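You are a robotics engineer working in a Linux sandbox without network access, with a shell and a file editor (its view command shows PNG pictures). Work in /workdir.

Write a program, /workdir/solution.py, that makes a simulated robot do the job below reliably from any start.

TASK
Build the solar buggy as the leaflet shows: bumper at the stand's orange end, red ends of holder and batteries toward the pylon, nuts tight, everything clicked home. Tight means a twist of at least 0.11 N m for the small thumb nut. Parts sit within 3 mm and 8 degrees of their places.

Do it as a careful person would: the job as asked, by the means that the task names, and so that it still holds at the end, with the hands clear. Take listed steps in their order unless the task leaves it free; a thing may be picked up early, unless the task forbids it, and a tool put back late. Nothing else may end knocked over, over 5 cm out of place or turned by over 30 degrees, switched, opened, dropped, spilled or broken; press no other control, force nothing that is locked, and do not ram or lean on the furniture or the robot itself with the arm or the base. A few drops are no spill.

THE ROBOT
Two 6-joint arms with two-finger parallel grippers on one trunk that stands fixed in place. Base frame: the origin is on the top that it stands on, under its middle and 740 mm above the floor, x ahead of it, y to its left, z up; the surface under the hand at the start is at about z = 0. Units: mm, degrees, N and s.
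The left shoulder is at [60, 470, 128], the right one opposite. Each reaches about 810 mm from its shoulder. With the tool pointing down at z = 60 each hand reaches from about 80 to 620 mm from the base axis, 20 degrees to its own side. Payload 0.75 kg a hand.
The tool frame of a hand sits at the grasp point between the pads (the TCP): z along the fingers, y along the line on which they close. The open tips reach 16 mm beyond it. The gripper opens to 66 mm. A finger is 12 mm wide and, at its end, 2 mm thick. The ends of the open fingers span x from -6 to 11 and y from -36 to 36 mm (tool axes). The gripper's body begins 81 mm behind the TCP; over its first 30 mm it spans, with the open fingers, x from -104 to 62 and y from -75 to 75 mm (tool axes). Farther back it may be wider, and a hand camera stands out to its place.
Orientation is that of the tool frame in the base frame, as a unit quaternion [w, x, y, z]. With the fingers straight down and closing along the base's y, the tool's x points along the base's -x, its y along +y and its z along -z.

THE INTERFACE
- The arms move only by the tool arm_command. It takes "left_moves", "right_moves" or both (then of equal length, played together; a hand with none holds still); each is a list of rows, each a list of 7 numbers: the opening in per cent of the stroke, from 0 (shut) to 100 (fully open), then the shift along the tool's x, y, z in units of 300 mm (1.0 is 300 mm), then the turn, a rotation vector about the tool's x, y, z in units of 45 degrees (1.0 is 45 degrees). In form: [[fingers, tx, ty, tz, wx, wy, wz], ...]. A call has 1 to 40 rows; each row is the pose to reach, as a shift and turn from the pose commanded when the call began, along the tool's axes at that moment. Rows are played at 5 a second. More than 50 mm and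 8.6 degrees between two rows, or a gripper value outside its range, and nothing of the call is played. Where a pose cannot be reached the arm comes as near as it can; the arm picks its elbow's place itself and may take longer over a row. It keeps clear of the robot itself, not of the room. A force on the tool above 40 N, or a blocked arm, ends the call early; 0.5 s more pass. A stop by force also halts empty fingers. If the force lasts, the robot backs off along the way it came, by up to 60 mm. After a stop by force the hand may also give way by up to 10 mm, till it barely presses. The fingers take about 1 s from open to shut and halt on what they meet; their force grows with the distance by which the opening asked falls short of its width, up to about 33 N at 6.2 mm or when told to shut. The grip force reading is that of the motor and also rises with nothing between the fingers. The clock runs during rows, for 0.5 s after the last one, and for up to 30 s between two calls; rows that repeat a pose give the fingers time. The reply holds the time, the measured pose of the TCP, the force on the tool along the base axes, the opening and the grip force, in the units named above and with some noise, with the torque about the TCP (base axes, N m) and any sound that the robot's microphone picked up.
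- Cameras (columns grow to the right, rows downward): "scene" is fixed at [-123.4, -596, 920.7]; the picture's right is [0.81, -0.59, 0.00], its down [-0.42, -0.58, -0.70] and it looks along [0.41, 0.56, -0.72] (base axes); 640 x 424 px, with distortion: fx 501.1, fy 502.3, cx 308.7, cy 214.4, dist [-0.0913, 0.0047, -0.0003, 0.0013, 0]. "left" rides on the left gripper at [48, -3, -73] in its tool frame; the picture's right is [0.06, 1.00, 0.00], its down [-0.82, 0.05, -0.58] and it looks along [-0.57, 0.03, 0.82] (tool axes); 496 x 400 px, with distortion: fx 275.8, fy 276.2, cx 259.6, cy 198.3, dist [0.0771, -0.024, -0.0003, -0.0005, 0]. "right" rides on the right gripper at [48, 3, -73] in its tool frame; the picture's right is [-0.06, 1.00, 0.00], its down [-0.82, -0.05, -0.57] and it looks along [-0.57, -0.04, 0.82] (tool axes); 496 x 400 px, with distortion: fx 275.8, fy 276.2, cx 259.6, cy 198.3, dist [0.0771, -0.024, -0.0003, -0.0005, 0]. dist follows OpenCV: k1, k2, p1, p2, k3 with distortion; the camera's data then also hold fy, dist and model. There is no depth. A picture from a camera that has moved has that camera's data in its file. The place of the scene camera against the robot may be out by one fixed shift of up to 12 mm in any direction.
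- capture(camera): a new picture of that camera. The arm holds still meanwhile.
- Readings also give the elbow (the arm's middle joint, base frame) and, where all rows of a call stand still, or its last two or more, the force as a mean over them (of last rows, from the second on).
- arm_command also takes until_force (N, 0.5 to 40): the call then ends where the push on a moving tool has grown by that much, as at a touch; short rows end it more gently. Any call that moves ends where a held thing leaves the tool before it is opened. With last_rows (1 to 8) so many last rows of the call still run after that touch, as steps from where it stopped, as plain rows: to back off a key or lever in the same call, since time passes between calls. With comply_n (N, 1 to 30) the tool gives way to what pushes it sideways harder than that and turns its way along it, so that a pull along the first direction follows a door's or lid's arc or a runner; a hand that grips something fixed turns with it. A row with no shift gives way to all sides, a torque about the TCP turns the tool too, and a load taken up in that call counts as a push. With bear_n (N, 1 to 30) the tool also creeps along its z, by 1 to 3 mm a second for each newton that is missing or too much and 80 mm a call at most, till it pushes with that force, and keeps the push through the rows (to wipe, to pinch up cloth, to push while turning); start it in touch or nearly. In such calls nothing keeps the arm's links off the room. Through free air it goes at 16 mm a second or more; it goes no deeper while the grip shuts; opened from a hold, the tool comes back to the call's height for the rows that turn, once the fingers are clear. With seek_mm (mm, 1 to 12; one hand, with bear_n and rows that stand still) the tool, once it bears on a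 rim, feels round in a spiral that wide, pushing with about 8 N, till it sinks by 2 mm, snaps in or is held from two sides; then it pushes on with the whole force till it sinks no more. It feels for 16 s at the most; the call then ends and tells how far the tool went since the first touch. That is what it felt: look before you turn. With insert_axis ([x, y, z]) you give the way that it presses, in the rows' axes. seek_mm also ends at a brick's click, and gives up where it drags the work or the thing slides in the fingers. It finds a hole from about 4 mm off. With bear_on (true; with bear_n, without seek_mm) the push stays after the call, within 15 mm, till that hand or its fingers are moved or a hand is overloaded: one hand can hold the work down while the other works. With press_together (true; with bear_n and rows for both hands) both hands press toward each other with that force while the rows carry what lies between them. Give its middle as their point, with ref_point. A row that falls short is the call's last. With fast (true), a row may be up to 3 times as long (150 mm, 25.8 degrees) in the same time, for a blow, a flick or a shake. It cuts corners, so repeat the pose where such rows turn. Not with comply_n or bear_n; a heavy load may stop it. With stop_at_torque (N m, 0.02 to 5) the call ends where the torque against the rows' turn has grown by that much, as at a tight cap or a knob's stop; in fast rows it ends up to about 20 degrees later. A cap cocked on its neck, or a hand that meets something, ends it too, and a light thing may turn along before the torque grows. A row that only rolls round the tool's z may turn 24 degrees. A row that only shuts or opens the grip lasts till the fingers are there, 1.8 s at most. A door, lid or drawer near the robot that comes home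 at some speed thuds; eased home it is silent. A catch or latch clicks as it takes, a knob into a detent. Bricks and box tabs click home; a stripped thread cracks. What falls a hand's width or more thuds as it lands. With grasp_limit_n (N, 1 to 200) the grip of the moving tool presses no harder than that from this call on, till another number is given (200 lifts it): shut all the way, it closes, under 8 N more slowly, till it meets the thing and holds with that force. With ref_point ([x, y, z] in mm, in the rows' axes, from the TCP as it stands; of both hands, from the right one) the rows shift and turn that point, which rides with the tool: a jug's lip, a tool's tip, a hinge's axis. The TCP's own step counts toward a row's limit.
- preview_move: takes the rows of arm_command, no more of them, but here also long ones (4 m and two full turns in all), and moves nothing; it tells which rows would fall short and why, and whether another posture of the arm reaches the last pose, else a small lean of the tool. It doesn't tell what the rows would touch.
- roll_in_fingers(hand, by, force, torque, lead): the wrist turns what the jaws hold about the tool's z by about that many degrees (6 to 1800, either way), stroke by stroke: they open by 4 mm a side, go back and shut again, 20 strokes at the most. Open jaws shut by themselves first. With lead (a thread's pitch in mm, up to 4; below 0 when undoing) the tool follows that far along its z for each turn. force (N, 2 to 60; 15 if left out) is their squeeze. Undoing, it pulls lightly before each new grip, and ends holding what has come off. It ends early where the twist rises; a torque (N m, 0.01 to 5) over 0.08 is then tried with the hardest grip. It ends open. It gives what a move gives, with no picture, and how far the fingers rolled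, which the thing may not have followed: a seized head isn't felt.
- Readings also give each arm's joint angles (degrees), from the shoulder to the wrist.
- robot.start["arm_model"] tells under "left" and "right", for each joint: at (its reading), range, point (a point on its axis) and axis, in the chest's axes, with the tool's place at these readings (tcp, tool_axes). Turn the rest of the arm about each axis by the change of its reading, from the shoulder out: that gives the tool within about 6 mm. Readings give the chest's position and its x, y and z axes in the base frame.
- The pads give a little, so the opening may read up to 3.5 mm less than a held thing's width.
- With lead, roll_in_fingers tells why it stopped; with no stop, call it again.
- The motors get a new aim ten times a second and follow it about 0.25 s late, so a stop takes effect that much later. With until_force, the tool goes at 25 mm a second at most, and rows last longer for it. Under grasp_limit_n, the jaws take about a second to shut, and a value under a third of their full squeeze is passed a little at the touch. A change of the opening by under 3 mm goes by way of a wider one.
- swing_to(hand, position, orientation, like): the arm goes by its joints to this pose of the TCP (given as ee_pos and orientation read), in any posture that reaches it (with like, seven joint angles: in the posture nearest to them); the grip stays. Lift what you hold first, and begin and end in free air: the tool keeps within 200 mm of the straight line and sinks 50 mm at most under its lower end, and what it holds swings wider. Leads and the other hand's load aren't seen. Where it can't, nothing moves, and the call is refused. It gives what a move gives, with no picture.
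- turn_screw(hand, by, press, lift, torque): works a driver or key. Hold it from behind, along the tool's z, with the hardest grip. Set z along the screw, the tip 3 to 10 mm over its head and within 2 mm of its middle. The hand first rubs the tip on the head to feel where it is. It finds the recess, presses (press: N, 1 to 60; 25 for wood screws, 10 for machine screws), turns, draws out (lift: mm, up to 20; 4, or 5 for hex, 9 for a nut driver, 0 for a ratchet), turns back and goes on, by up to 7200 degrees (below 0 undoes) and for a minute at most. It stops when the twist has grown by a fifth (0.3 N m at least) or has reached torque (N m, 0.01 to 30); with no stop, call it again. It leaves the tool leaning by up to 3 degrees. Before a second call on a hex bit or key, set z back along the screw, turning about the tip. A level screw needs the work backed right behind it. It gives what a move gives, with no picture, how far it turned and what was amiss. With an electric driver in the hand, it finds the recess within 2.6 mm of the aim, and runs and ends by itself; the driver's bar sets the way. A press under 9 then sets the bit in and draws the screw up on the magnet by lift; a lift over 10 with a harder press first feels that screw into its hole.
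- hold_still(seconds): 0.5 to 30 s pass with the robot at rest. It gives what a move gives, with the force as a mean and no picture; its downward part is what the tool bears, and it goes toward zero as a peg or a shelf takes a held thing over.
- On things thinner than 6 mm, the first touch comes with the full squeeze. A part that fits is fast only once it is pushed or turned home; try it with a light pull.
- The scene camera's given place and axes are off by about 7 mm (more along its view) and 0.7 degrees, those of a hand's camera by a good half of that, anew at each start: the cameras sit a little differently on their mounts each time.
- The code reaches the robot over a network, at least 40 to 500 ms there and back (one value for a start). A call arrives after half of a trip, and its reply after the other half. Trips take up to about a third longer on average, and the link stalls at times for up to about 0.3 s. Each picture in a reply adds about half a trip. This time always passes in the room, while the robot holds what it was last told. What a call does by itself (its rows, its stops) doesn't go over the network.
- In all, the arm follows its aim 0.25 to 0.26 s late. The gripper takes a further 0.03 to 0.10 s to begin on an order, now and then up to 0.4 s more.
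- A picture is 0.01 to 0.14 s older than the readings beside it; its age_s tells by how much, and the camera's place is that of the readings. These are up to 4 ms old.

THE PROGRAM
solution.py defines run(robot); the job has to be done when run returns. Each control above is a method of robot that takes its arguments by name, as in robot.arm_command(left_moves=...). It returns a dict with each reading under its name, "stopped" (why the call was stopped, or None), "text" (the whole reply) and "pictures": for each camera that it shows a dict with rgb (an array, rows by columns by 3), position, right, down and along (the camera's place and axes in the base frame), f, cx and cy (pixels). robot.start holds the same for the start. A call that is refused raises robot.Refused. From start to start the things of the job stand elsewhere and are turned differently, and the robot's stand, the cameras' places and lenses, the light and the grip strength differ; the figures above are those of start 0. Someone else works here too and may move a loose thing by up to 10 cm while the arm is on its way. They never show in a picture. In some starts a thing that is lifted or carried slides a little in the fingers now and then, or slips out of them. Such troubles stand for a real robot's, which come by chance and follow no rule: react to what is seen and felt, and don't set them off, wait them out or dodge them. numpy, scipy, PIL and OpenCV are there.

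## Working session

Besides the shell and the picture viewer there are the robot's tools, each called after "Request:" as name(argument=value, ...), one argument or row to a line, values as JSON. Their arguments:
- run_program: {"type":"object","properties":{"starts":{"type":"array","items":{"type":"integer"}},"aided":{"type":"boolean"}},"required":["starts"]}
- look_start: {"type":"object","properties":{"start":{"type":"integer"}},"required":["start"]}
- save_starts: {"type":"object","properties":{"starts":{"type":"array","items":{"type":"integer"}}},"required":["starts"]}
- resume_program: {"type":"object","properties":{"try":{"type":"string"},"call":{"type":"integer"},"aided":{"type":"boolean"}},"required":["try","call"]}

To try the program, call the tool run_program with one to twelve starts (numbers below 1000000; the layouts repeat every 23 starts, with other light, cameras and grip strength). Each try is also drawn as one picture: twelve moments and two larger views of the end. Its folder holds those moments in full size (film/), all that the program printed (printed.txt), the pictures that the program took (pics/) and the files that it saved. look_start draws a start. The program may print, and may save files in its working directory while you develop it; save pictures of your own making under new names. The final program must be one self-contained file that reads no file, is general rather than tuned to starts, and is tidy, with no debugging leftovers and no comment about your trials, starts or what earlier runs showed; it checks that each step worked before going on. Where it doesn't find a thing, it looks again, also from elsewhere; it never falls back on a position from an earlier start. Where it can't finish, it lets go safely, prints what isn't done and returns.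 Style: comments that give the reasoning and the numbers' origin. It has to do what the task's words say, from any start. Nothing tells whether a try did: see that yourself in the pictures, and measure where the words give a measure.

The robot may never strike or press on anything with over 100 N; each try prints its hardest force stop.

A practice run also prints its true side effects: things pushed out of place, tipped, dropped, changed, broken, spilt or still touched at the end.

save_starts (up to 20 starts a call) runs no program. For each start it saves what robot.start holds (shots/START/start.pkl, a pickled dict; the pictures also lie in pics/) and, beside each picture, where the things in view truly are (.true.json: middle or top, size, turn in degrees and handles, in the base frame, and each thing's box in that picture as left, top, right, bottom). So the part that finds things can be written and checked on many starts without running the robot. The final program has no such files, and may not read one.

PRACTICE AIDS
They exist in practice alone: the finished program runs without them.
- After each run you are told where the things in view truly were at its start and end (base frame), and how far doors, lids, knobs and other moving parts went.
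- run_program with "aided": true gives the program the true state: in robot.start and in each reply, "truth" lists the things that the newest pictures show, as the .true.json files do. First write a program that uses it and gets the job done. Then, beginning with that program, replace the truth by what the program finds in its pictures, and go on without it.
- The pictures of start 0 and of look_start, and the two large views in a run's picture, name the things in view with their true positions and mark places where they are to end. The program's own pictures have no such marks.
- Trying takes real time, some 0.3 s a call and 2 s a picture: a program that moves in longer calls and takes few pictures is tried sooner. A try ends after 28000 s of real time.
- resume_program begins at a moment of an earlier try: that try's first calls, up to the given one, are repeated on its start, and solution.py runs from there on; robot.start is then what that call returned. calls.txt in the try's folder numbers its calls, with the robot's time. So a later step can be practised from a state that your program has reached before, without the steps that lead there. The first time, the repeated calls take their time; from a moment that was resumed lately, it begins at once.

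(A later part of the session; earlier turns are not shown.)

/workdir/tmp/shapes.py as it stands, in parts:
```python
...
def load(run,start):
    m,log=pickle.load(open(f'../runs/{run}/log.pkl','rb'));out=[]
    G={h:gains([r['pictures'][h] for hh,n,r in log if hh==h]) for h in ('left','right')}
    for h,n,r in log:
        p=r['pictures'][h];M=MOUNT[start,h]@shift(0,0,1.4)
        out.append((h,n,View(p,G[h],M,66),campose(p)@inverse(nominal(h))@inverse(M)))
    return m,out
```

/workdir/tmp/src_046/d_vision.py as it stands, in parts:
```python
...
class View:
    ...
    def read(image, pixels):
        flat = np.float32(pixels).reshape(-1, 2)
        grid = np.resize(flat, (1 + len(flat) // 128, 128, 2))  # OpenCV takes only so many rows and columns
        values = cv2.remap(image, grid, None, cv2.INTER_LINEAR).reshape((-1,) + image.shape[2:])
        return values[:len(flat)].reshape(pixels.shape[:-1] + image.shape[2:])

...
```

View /workdir/tmp/end46_hand.png

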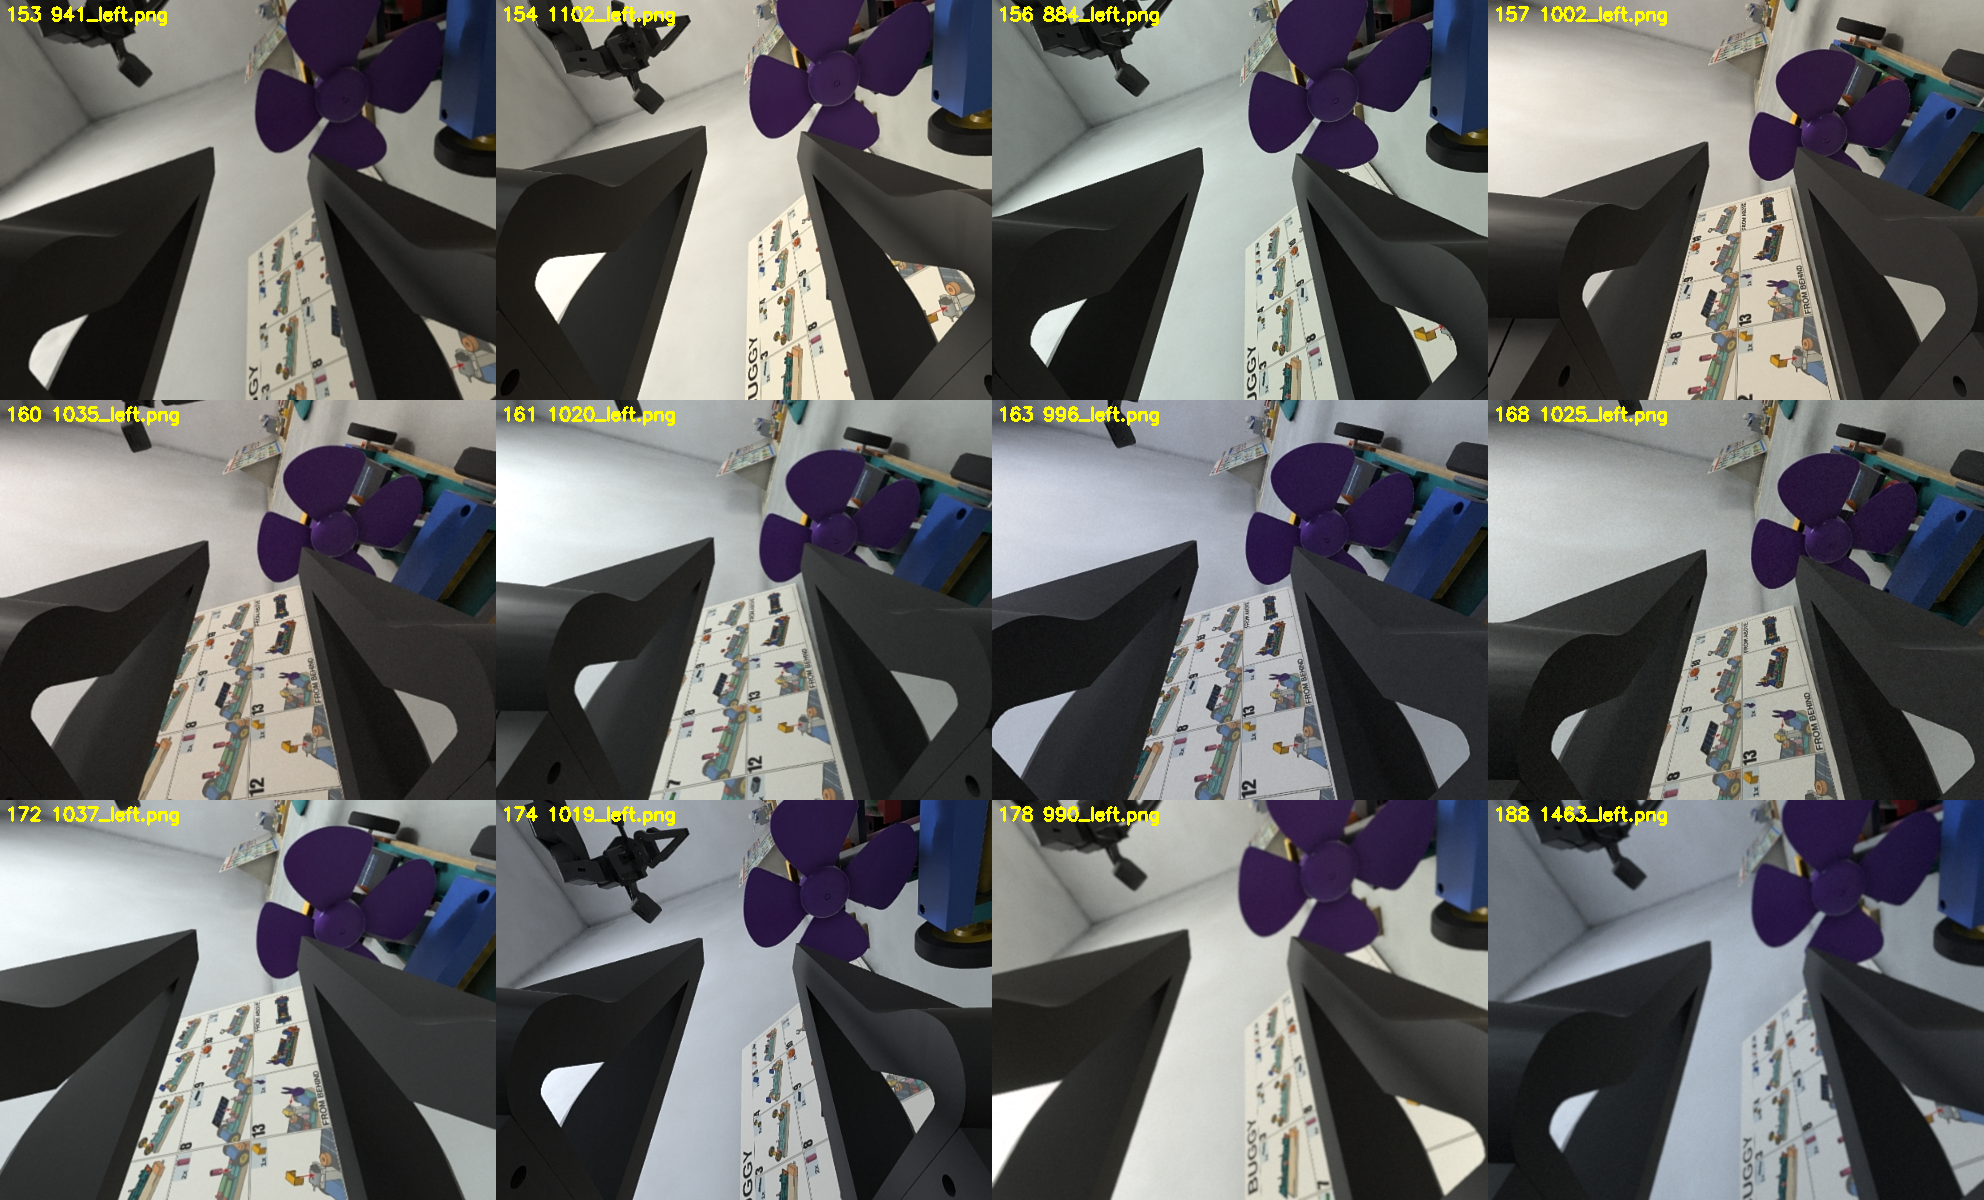

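View /workdir/tmp/end46_scene.png

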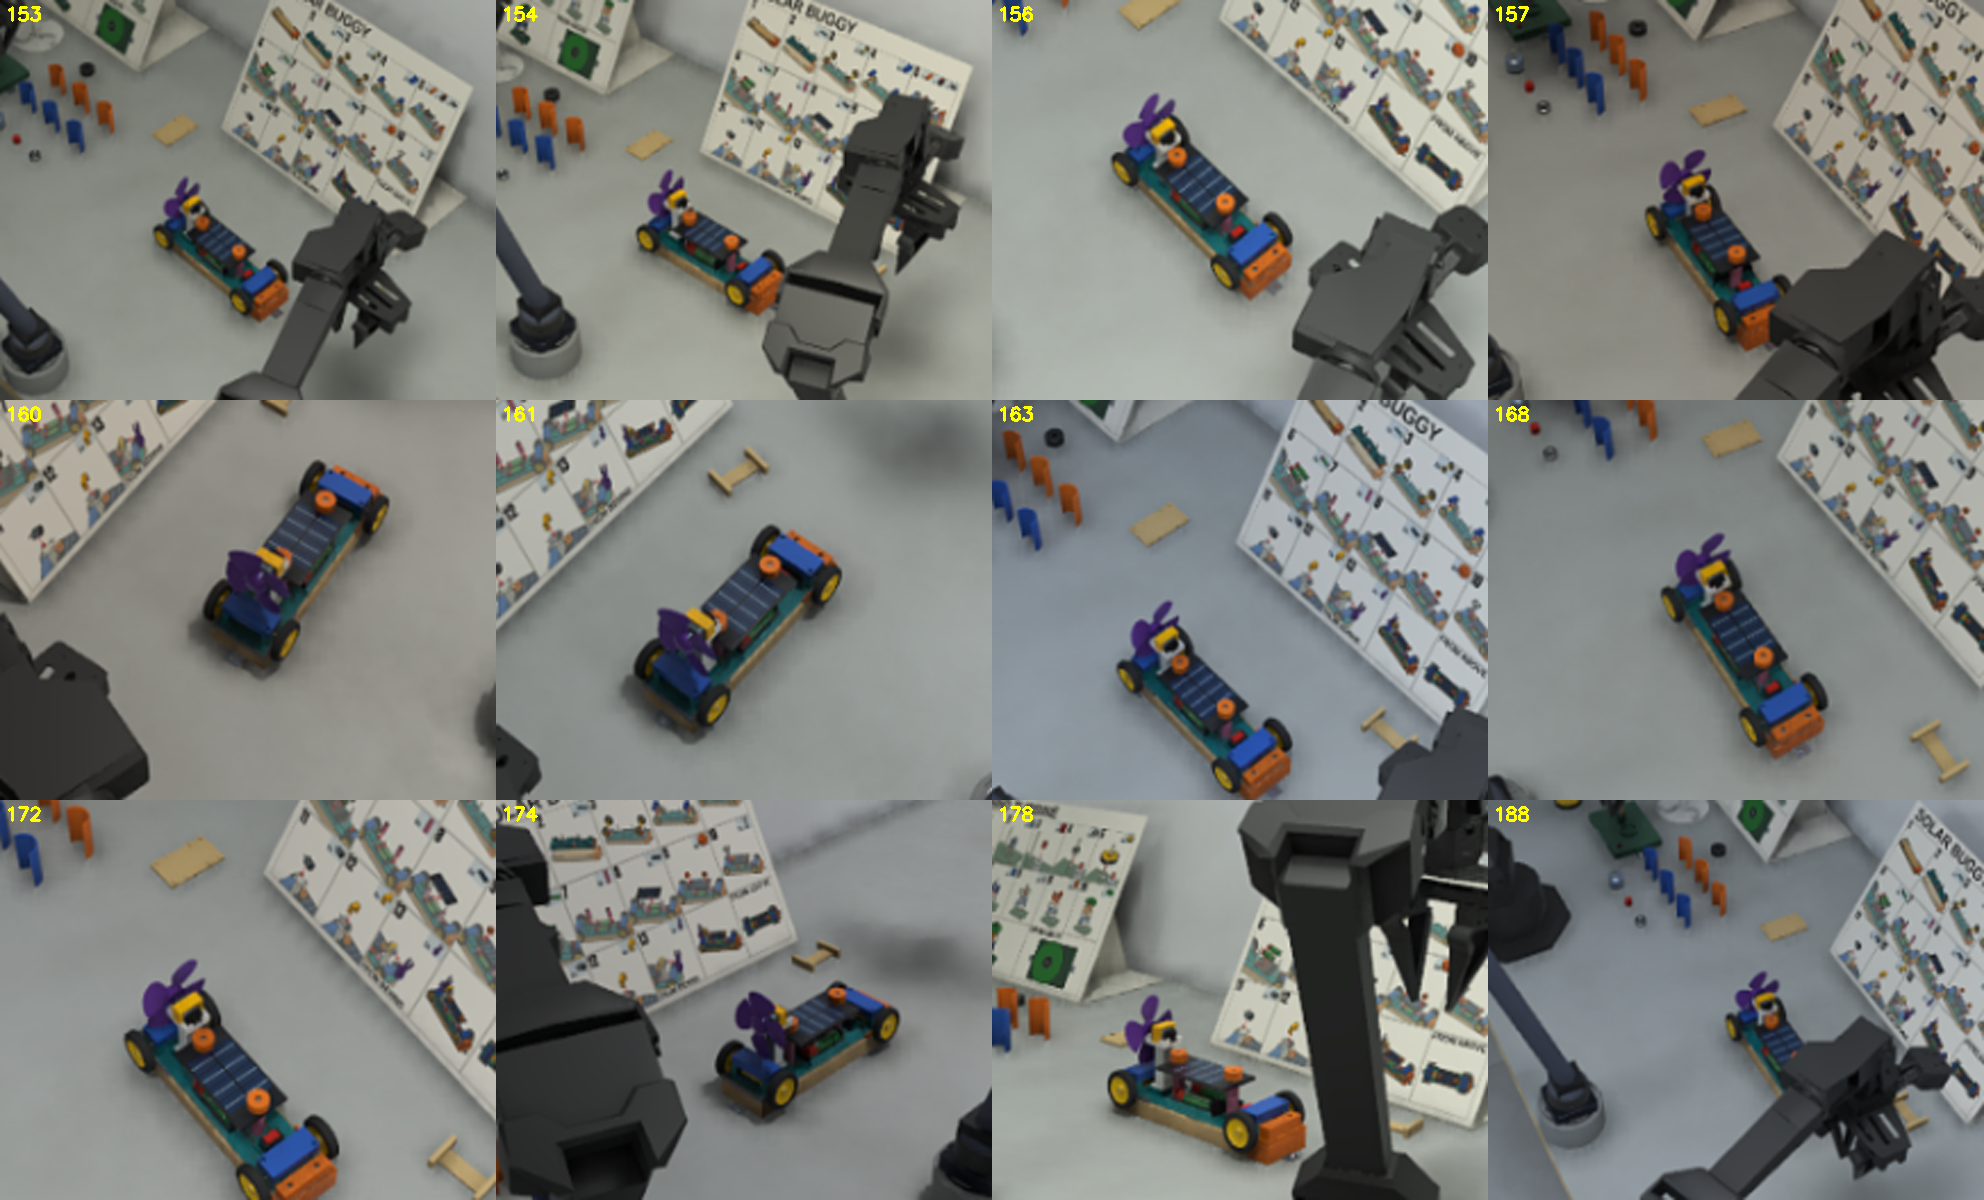

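```bash
cd /workdir && grep -rho "solar battery[^;]\{0,80\}" runs/04[01]_start*/log.txt 2>/dev/null | head -5; python3 - <<'E'
import glob,pickle,json,collections,os
c=collections.Counter()
for f in glob.glob('runs/0[34]*_start*/pics/*.true.json')[::7]:
    try:d=json.load(open(f))
    except Exception: continue
    L=d if isinstance(d,list) else d.get('things',d.get('truth',[]))
    for t in L:
        if isinstance(t,dict) and 'battery' in t.get('name',''):
            z=(t.get('centre') or t.get('middle'))[2]
            if 28<z<42:c[z]+=1
print(c)
E
grep -h "batter" runs/04[01]_start*/log.txt | grep -o "([^()]*batter[^()]*)" | grep -o ", 3[0-9]\.[0-9]\]" | sort | uniq -c
python3 - <<'E'
import glob,cv2,numpy as np,os
def pics(s): return sorted(glob.glob(f'/workdir/runs/046_start{s}/pics/*.png'),key=lambda f:int(os.path.basename(f).split('_')[0]))
p=pics(188);print(len(p))
sel=p[60::max(1,(len(p)-60)//48)][:48]
T=[]
for f in sel:
    im=cv2.resize(cv2.imread(f),(248,200));cv2.putText(im,os.path.basename(f)[:-4],(3,14),0,.5,(0,255,255),1);T.append(im)
while len(T)%8:T.append(T[-1]*0)
cv2.imwrite('/workdir/tmp/seq188.png',np.vstack([np.hstack(T[i:i+8]) for i in range(0,len(T),8)]))
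E
```

```text
Counter()
260
```

View /workdir/tmp/seq188.png

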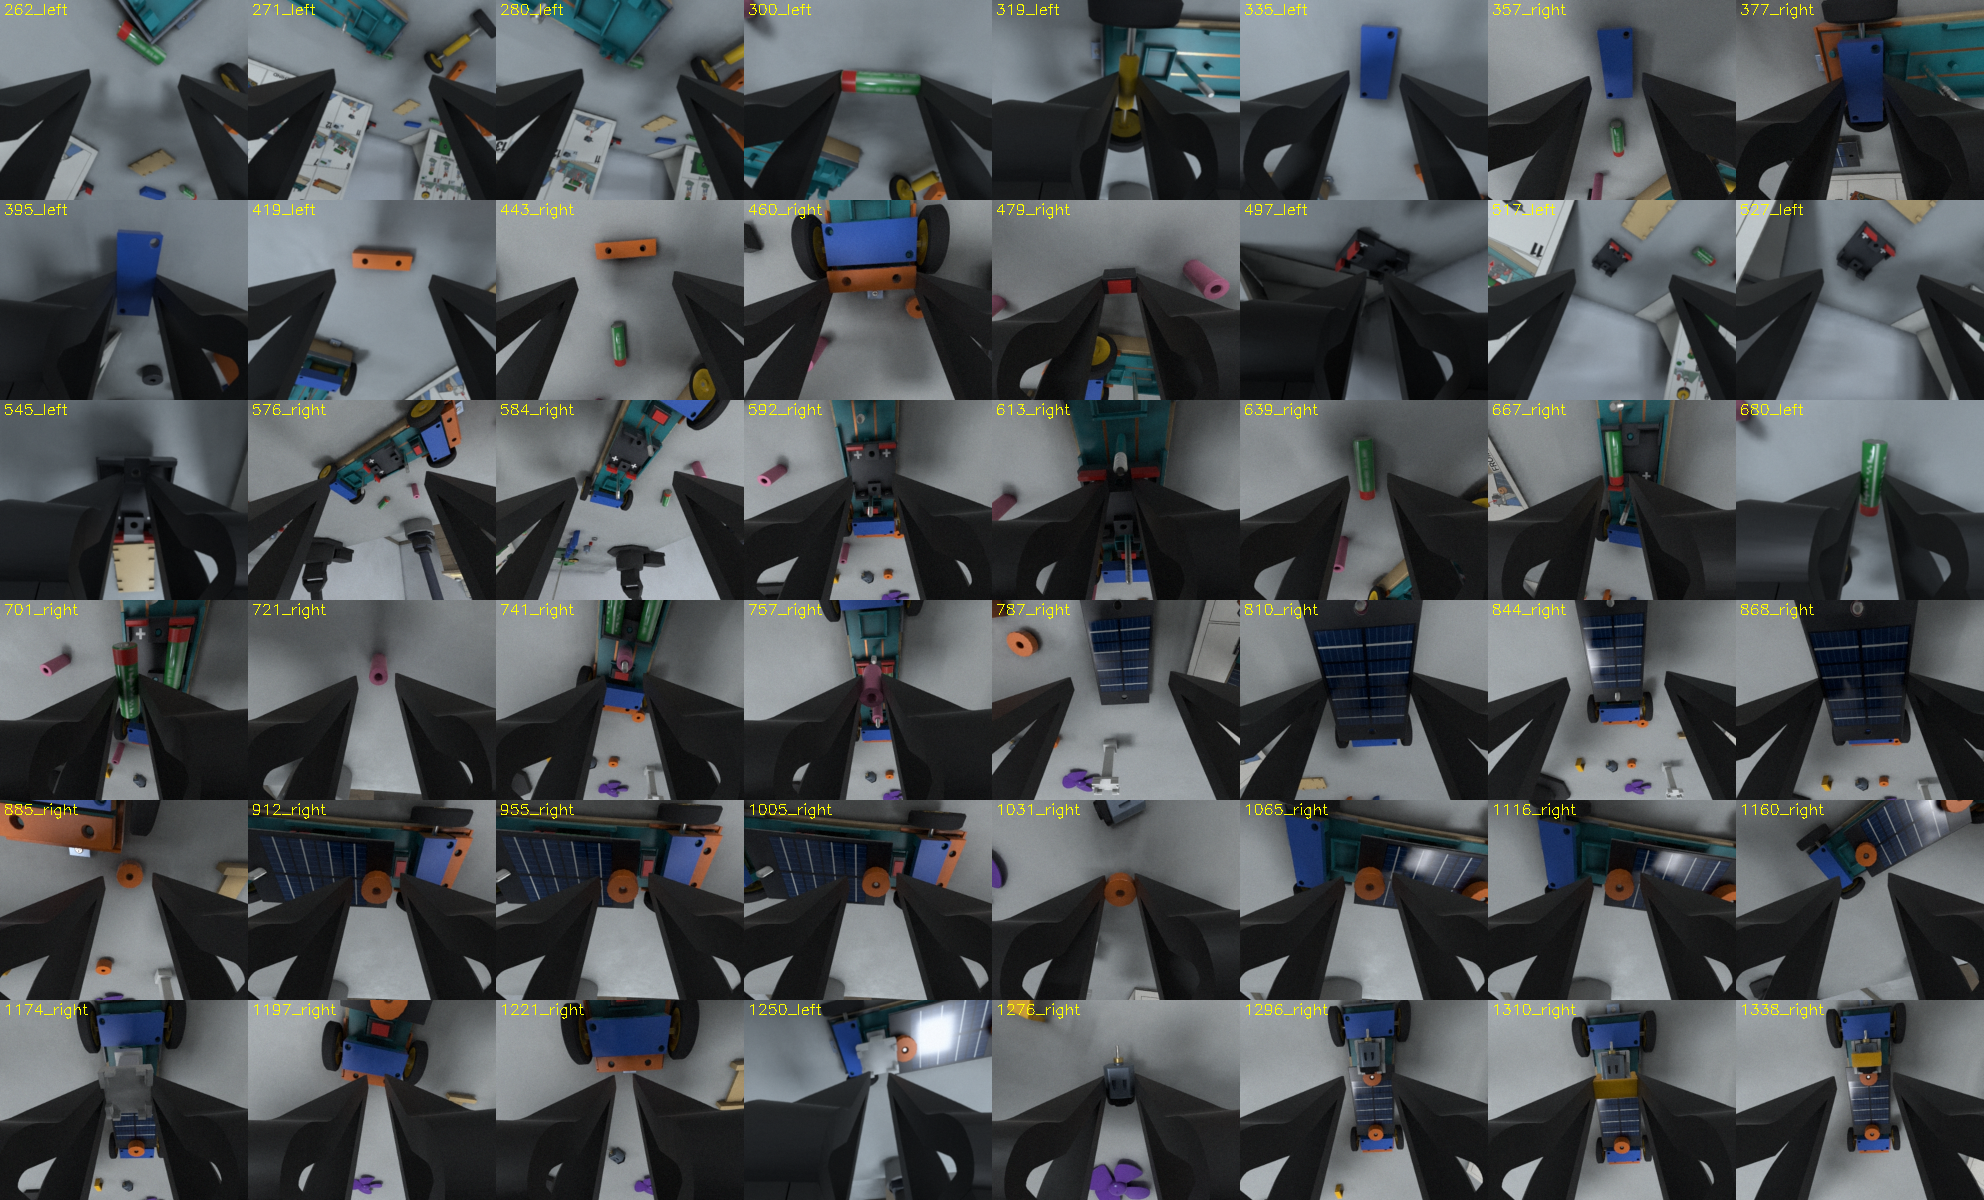

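```bash
cd /workdir && python3 - <<'E'
import glob,cv2,numpy as np,os
def pics(s): return sorted(glob.glob(f'/workdir/runs/046_start{s}/pics/*.png'),key=lambda f:int(os.path.basename(f).split('_')[0]))
def n(f): return int(os.path.basename(f).split('_')[0])
sel=[f for f in pics(188) if 535<=n(f)<=632][:24]
T=[]
for f in sel:
    im=cv2.resize(cv2.imread(f),(310,250));cv2.putText(im,os.path.basename(f)[:-4],(3,14),0,.5,(0,255,255),1);T.append(im)
while len(T)%6:T.append(T[-1]*0)
cv2.imwrite('/workdir/tmp/seq188b.png',np.vstack([np.hstack(T[i:i+6]) for i in range(0,len(T),6)]))
import pickle,collections
c=collections.Counter()
for f in sorted(glob.glob('runs/0[2-4]*_start*/log.txt')):
    import re
    last=None
    for m in re.finditer(r"batter[^\[\]]{0,12}\[([-\d. ,]+)\]",open(f).read()):
        try:v=[float(x) for x in m.group(1).replace(',',' ').split()]
        except Exception:continue
        if len(v)==3 and 28<v[2]<42:c[v[2]]+=1
print(c)
E
cat runs/046_start188/printed.txt
```

```text
Counter()
the stand can't be made out; trying again
the battery isn't where it was; trying again
the holder isn't where it was; trying again
a catch has let go; pressing the parts home again
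The buggy is built.
```

View /workdir/tmp/seq188b.png

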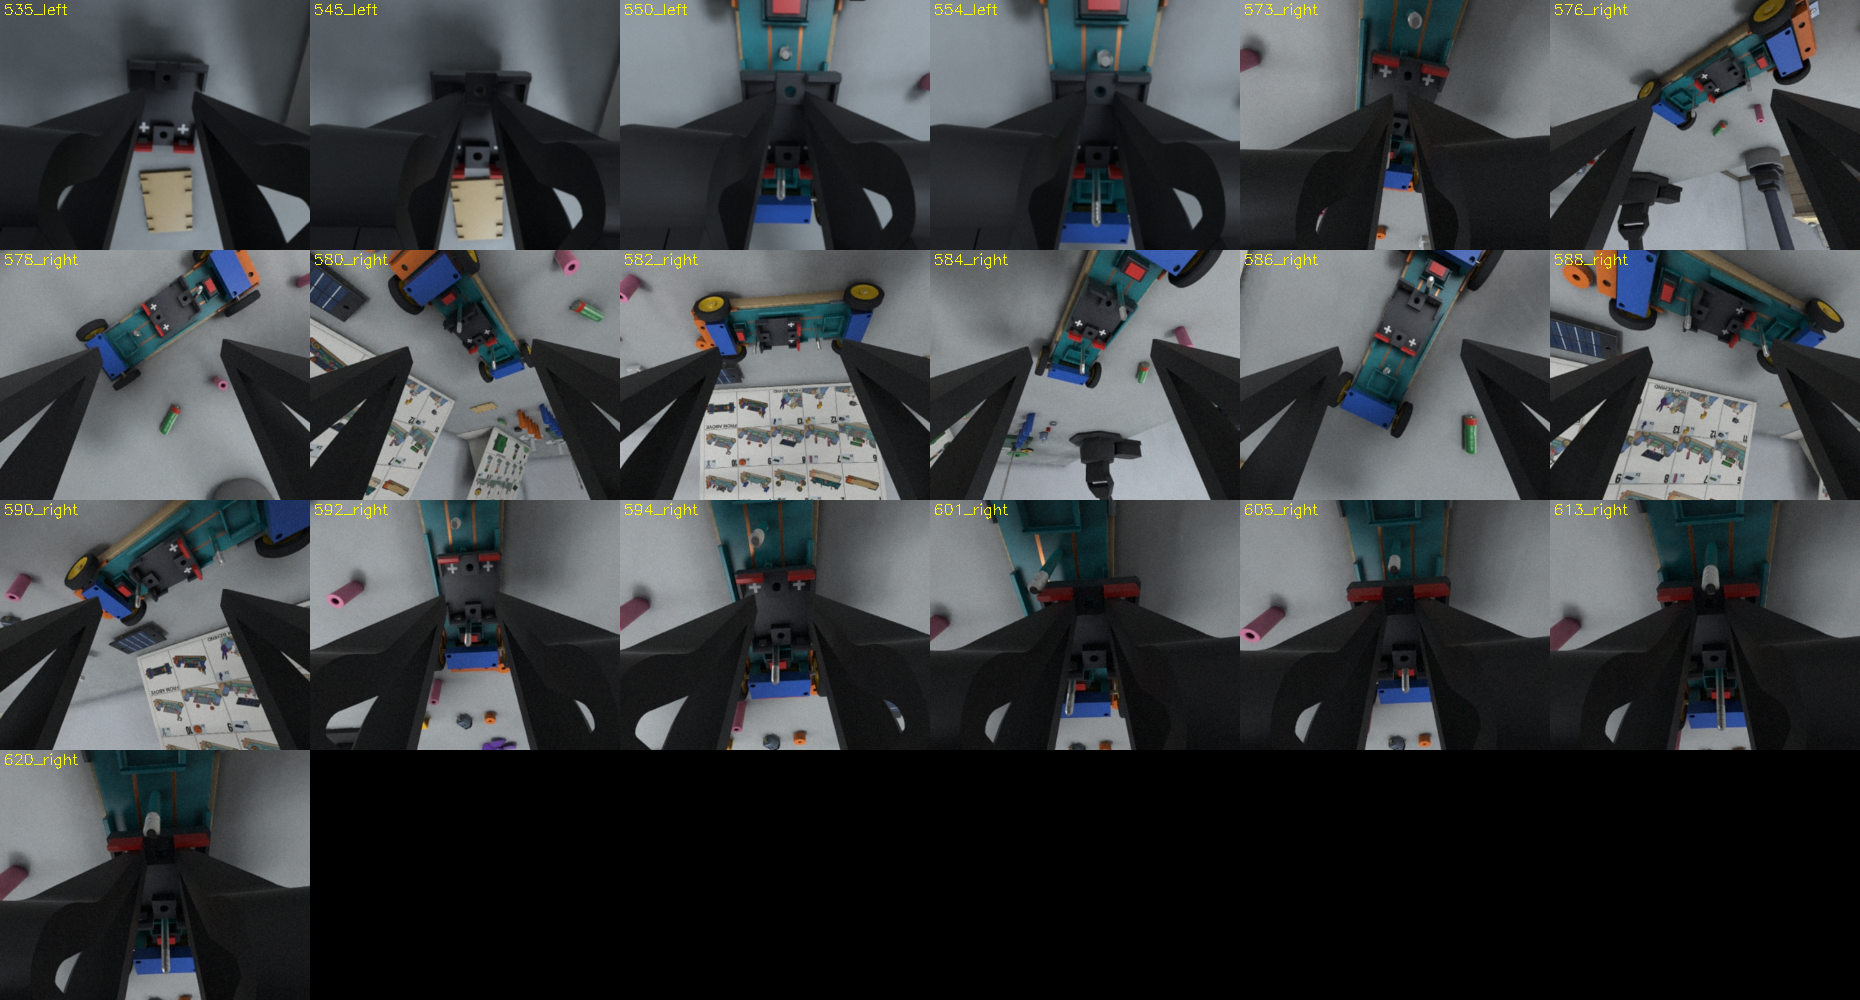

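```bash
cd /workdir && python3 - <<'E'
import glob,cv2,numpy as np,os,re,collections
c=collections.Counter()
for f in sorted(glob.glob('runs/0[234]*_start*/raw.txt')+glob.glob('runs/0[234]*_start*/log.txt')):
    t=open(f,errors='ignore').read()
    for m in re.finditer(r"solar bat[^\[\]]{0,30}\[([-\d. ,]+)\]",t):
        try:v=[float(x) for x in m.group(1).replace(',',' ').split()]
        except Exception:continue
        if len(v)==3 and 28<v[2]<42:c[v[2]]+=1
print(c)
def pics(s): return sorted(glob.glob(f'/workdir/runs/046_start{s}/pics/*.png'),key=lambda f:int(os.path.basename(f).split('_')[0]))
def n(f): return int(os.path.basename(f).split('_')[0])
sel=[f for f in pics(178) if 370<=n(f)<=500][:36]
T=[]
for f in sel:
    im=cv2.resize(cv2.imread(f),(310,250));cv2.putText(im,os.path.basename(f)[:-4],(3,14),0,.5,(0,255,255),1);T.append(im)
while len(T)%6:T.append(T[-1]*0)
cv2.imwrite('/workdir/tmp/seq178.png',np.vstack([np.hstack(T[i:i+6]) for i in range(0,len(T),6)]))
E
cmp solution.py runs/046_start153/solution.py && echo same; grep -n -i "note(\|# dev\|truth\|open(\|pickle\|imwrite\|start [0-9]\|trial\|earlier run" solution.py; python3 -m pyflakes solution.py 2>&1 | head; grep -c "" solution.py; grep -n "print(" solution.py
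```

```text
Counter()
same
python3.13: No module named pyflakes
2762
2635:        print("a catch has let go; pressing the parts home again")
2666:            print("the panel hangs above the spacers; trying again")
2732:                print("%s; trying again" % trouble)
2758:        print("The buggy is built.")
2760:        print("Stopped, as %s. Not built in: %s." % (reason, ", ".join(step.kind.name for step in STEPS[len(builder.built):])))
```

View /workdir/tmp/seq178.png

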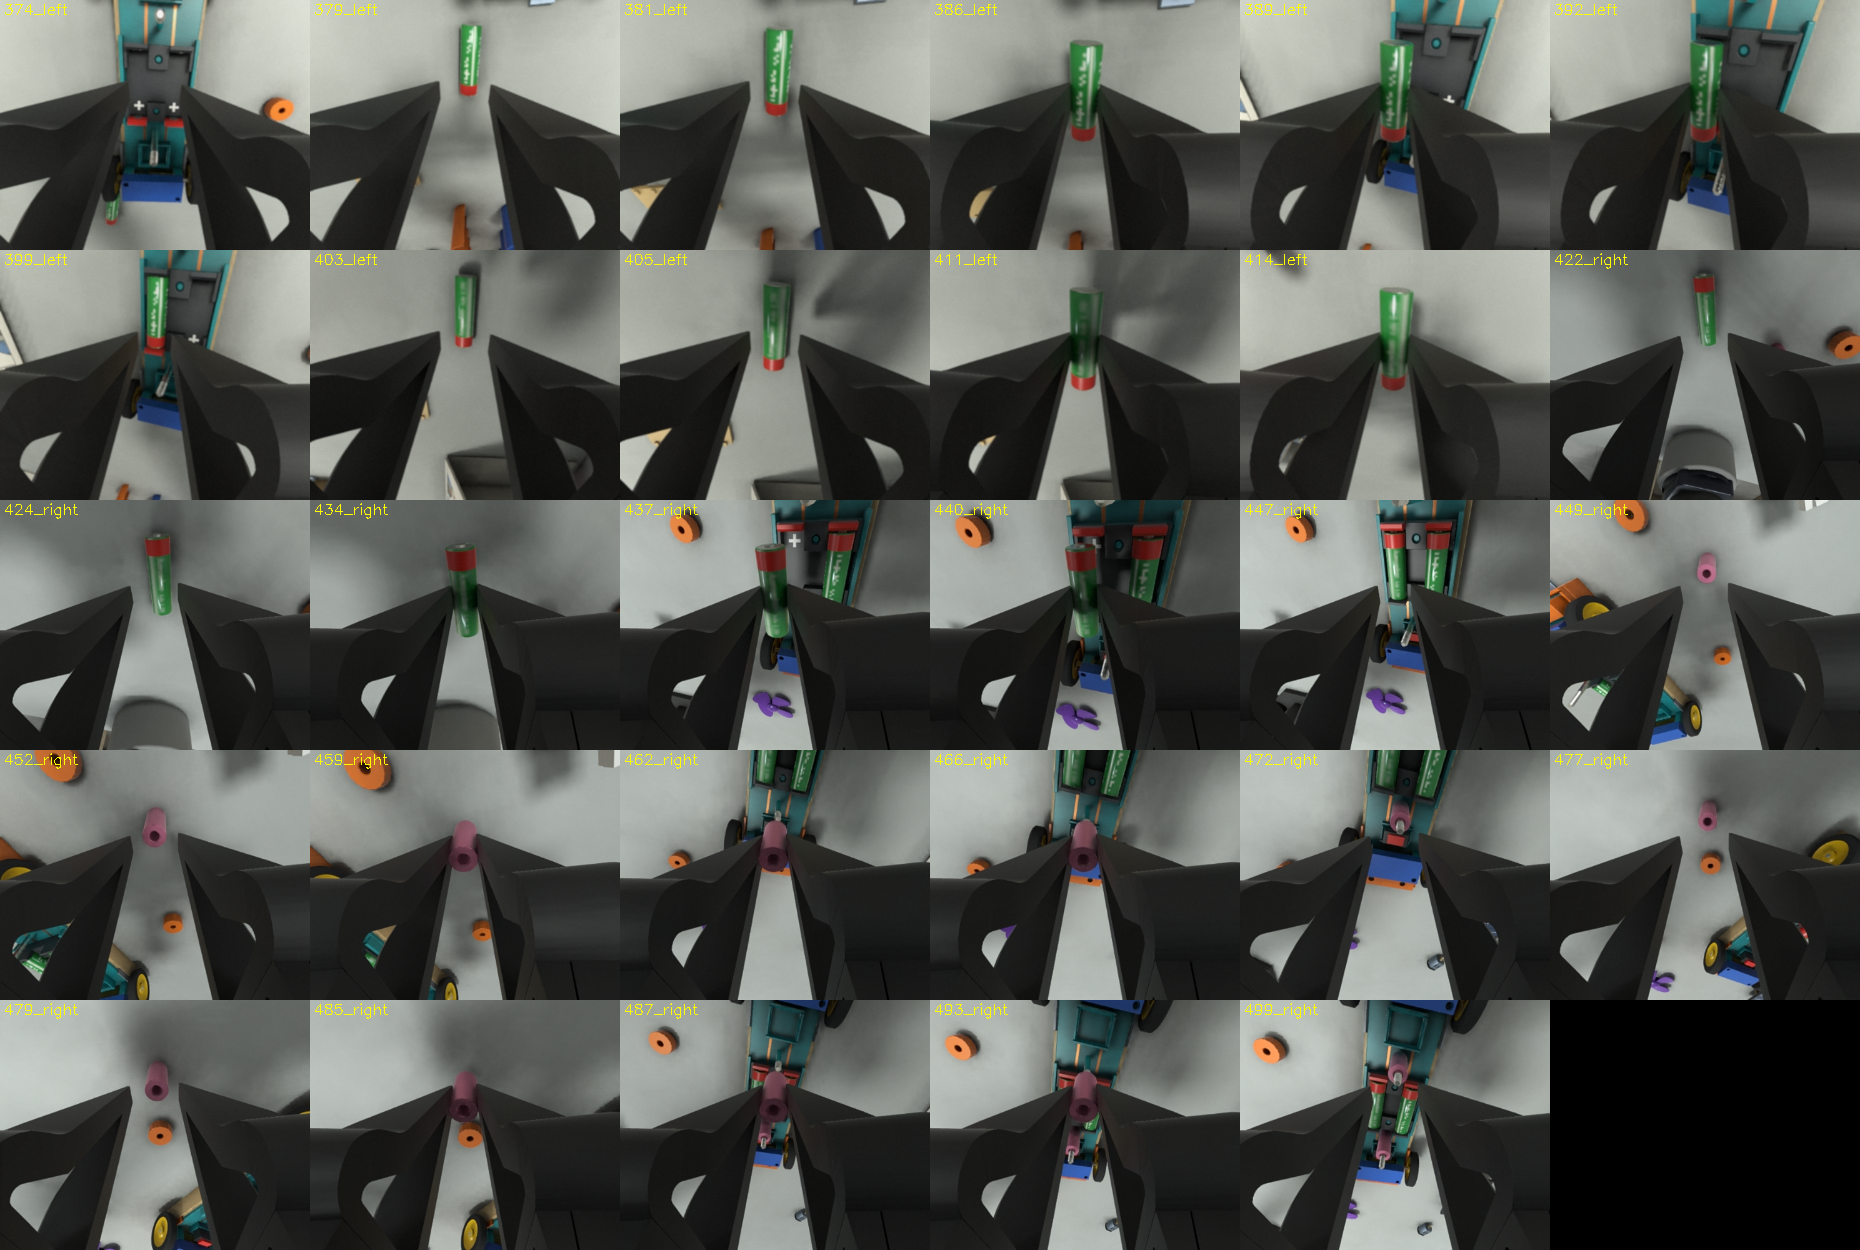

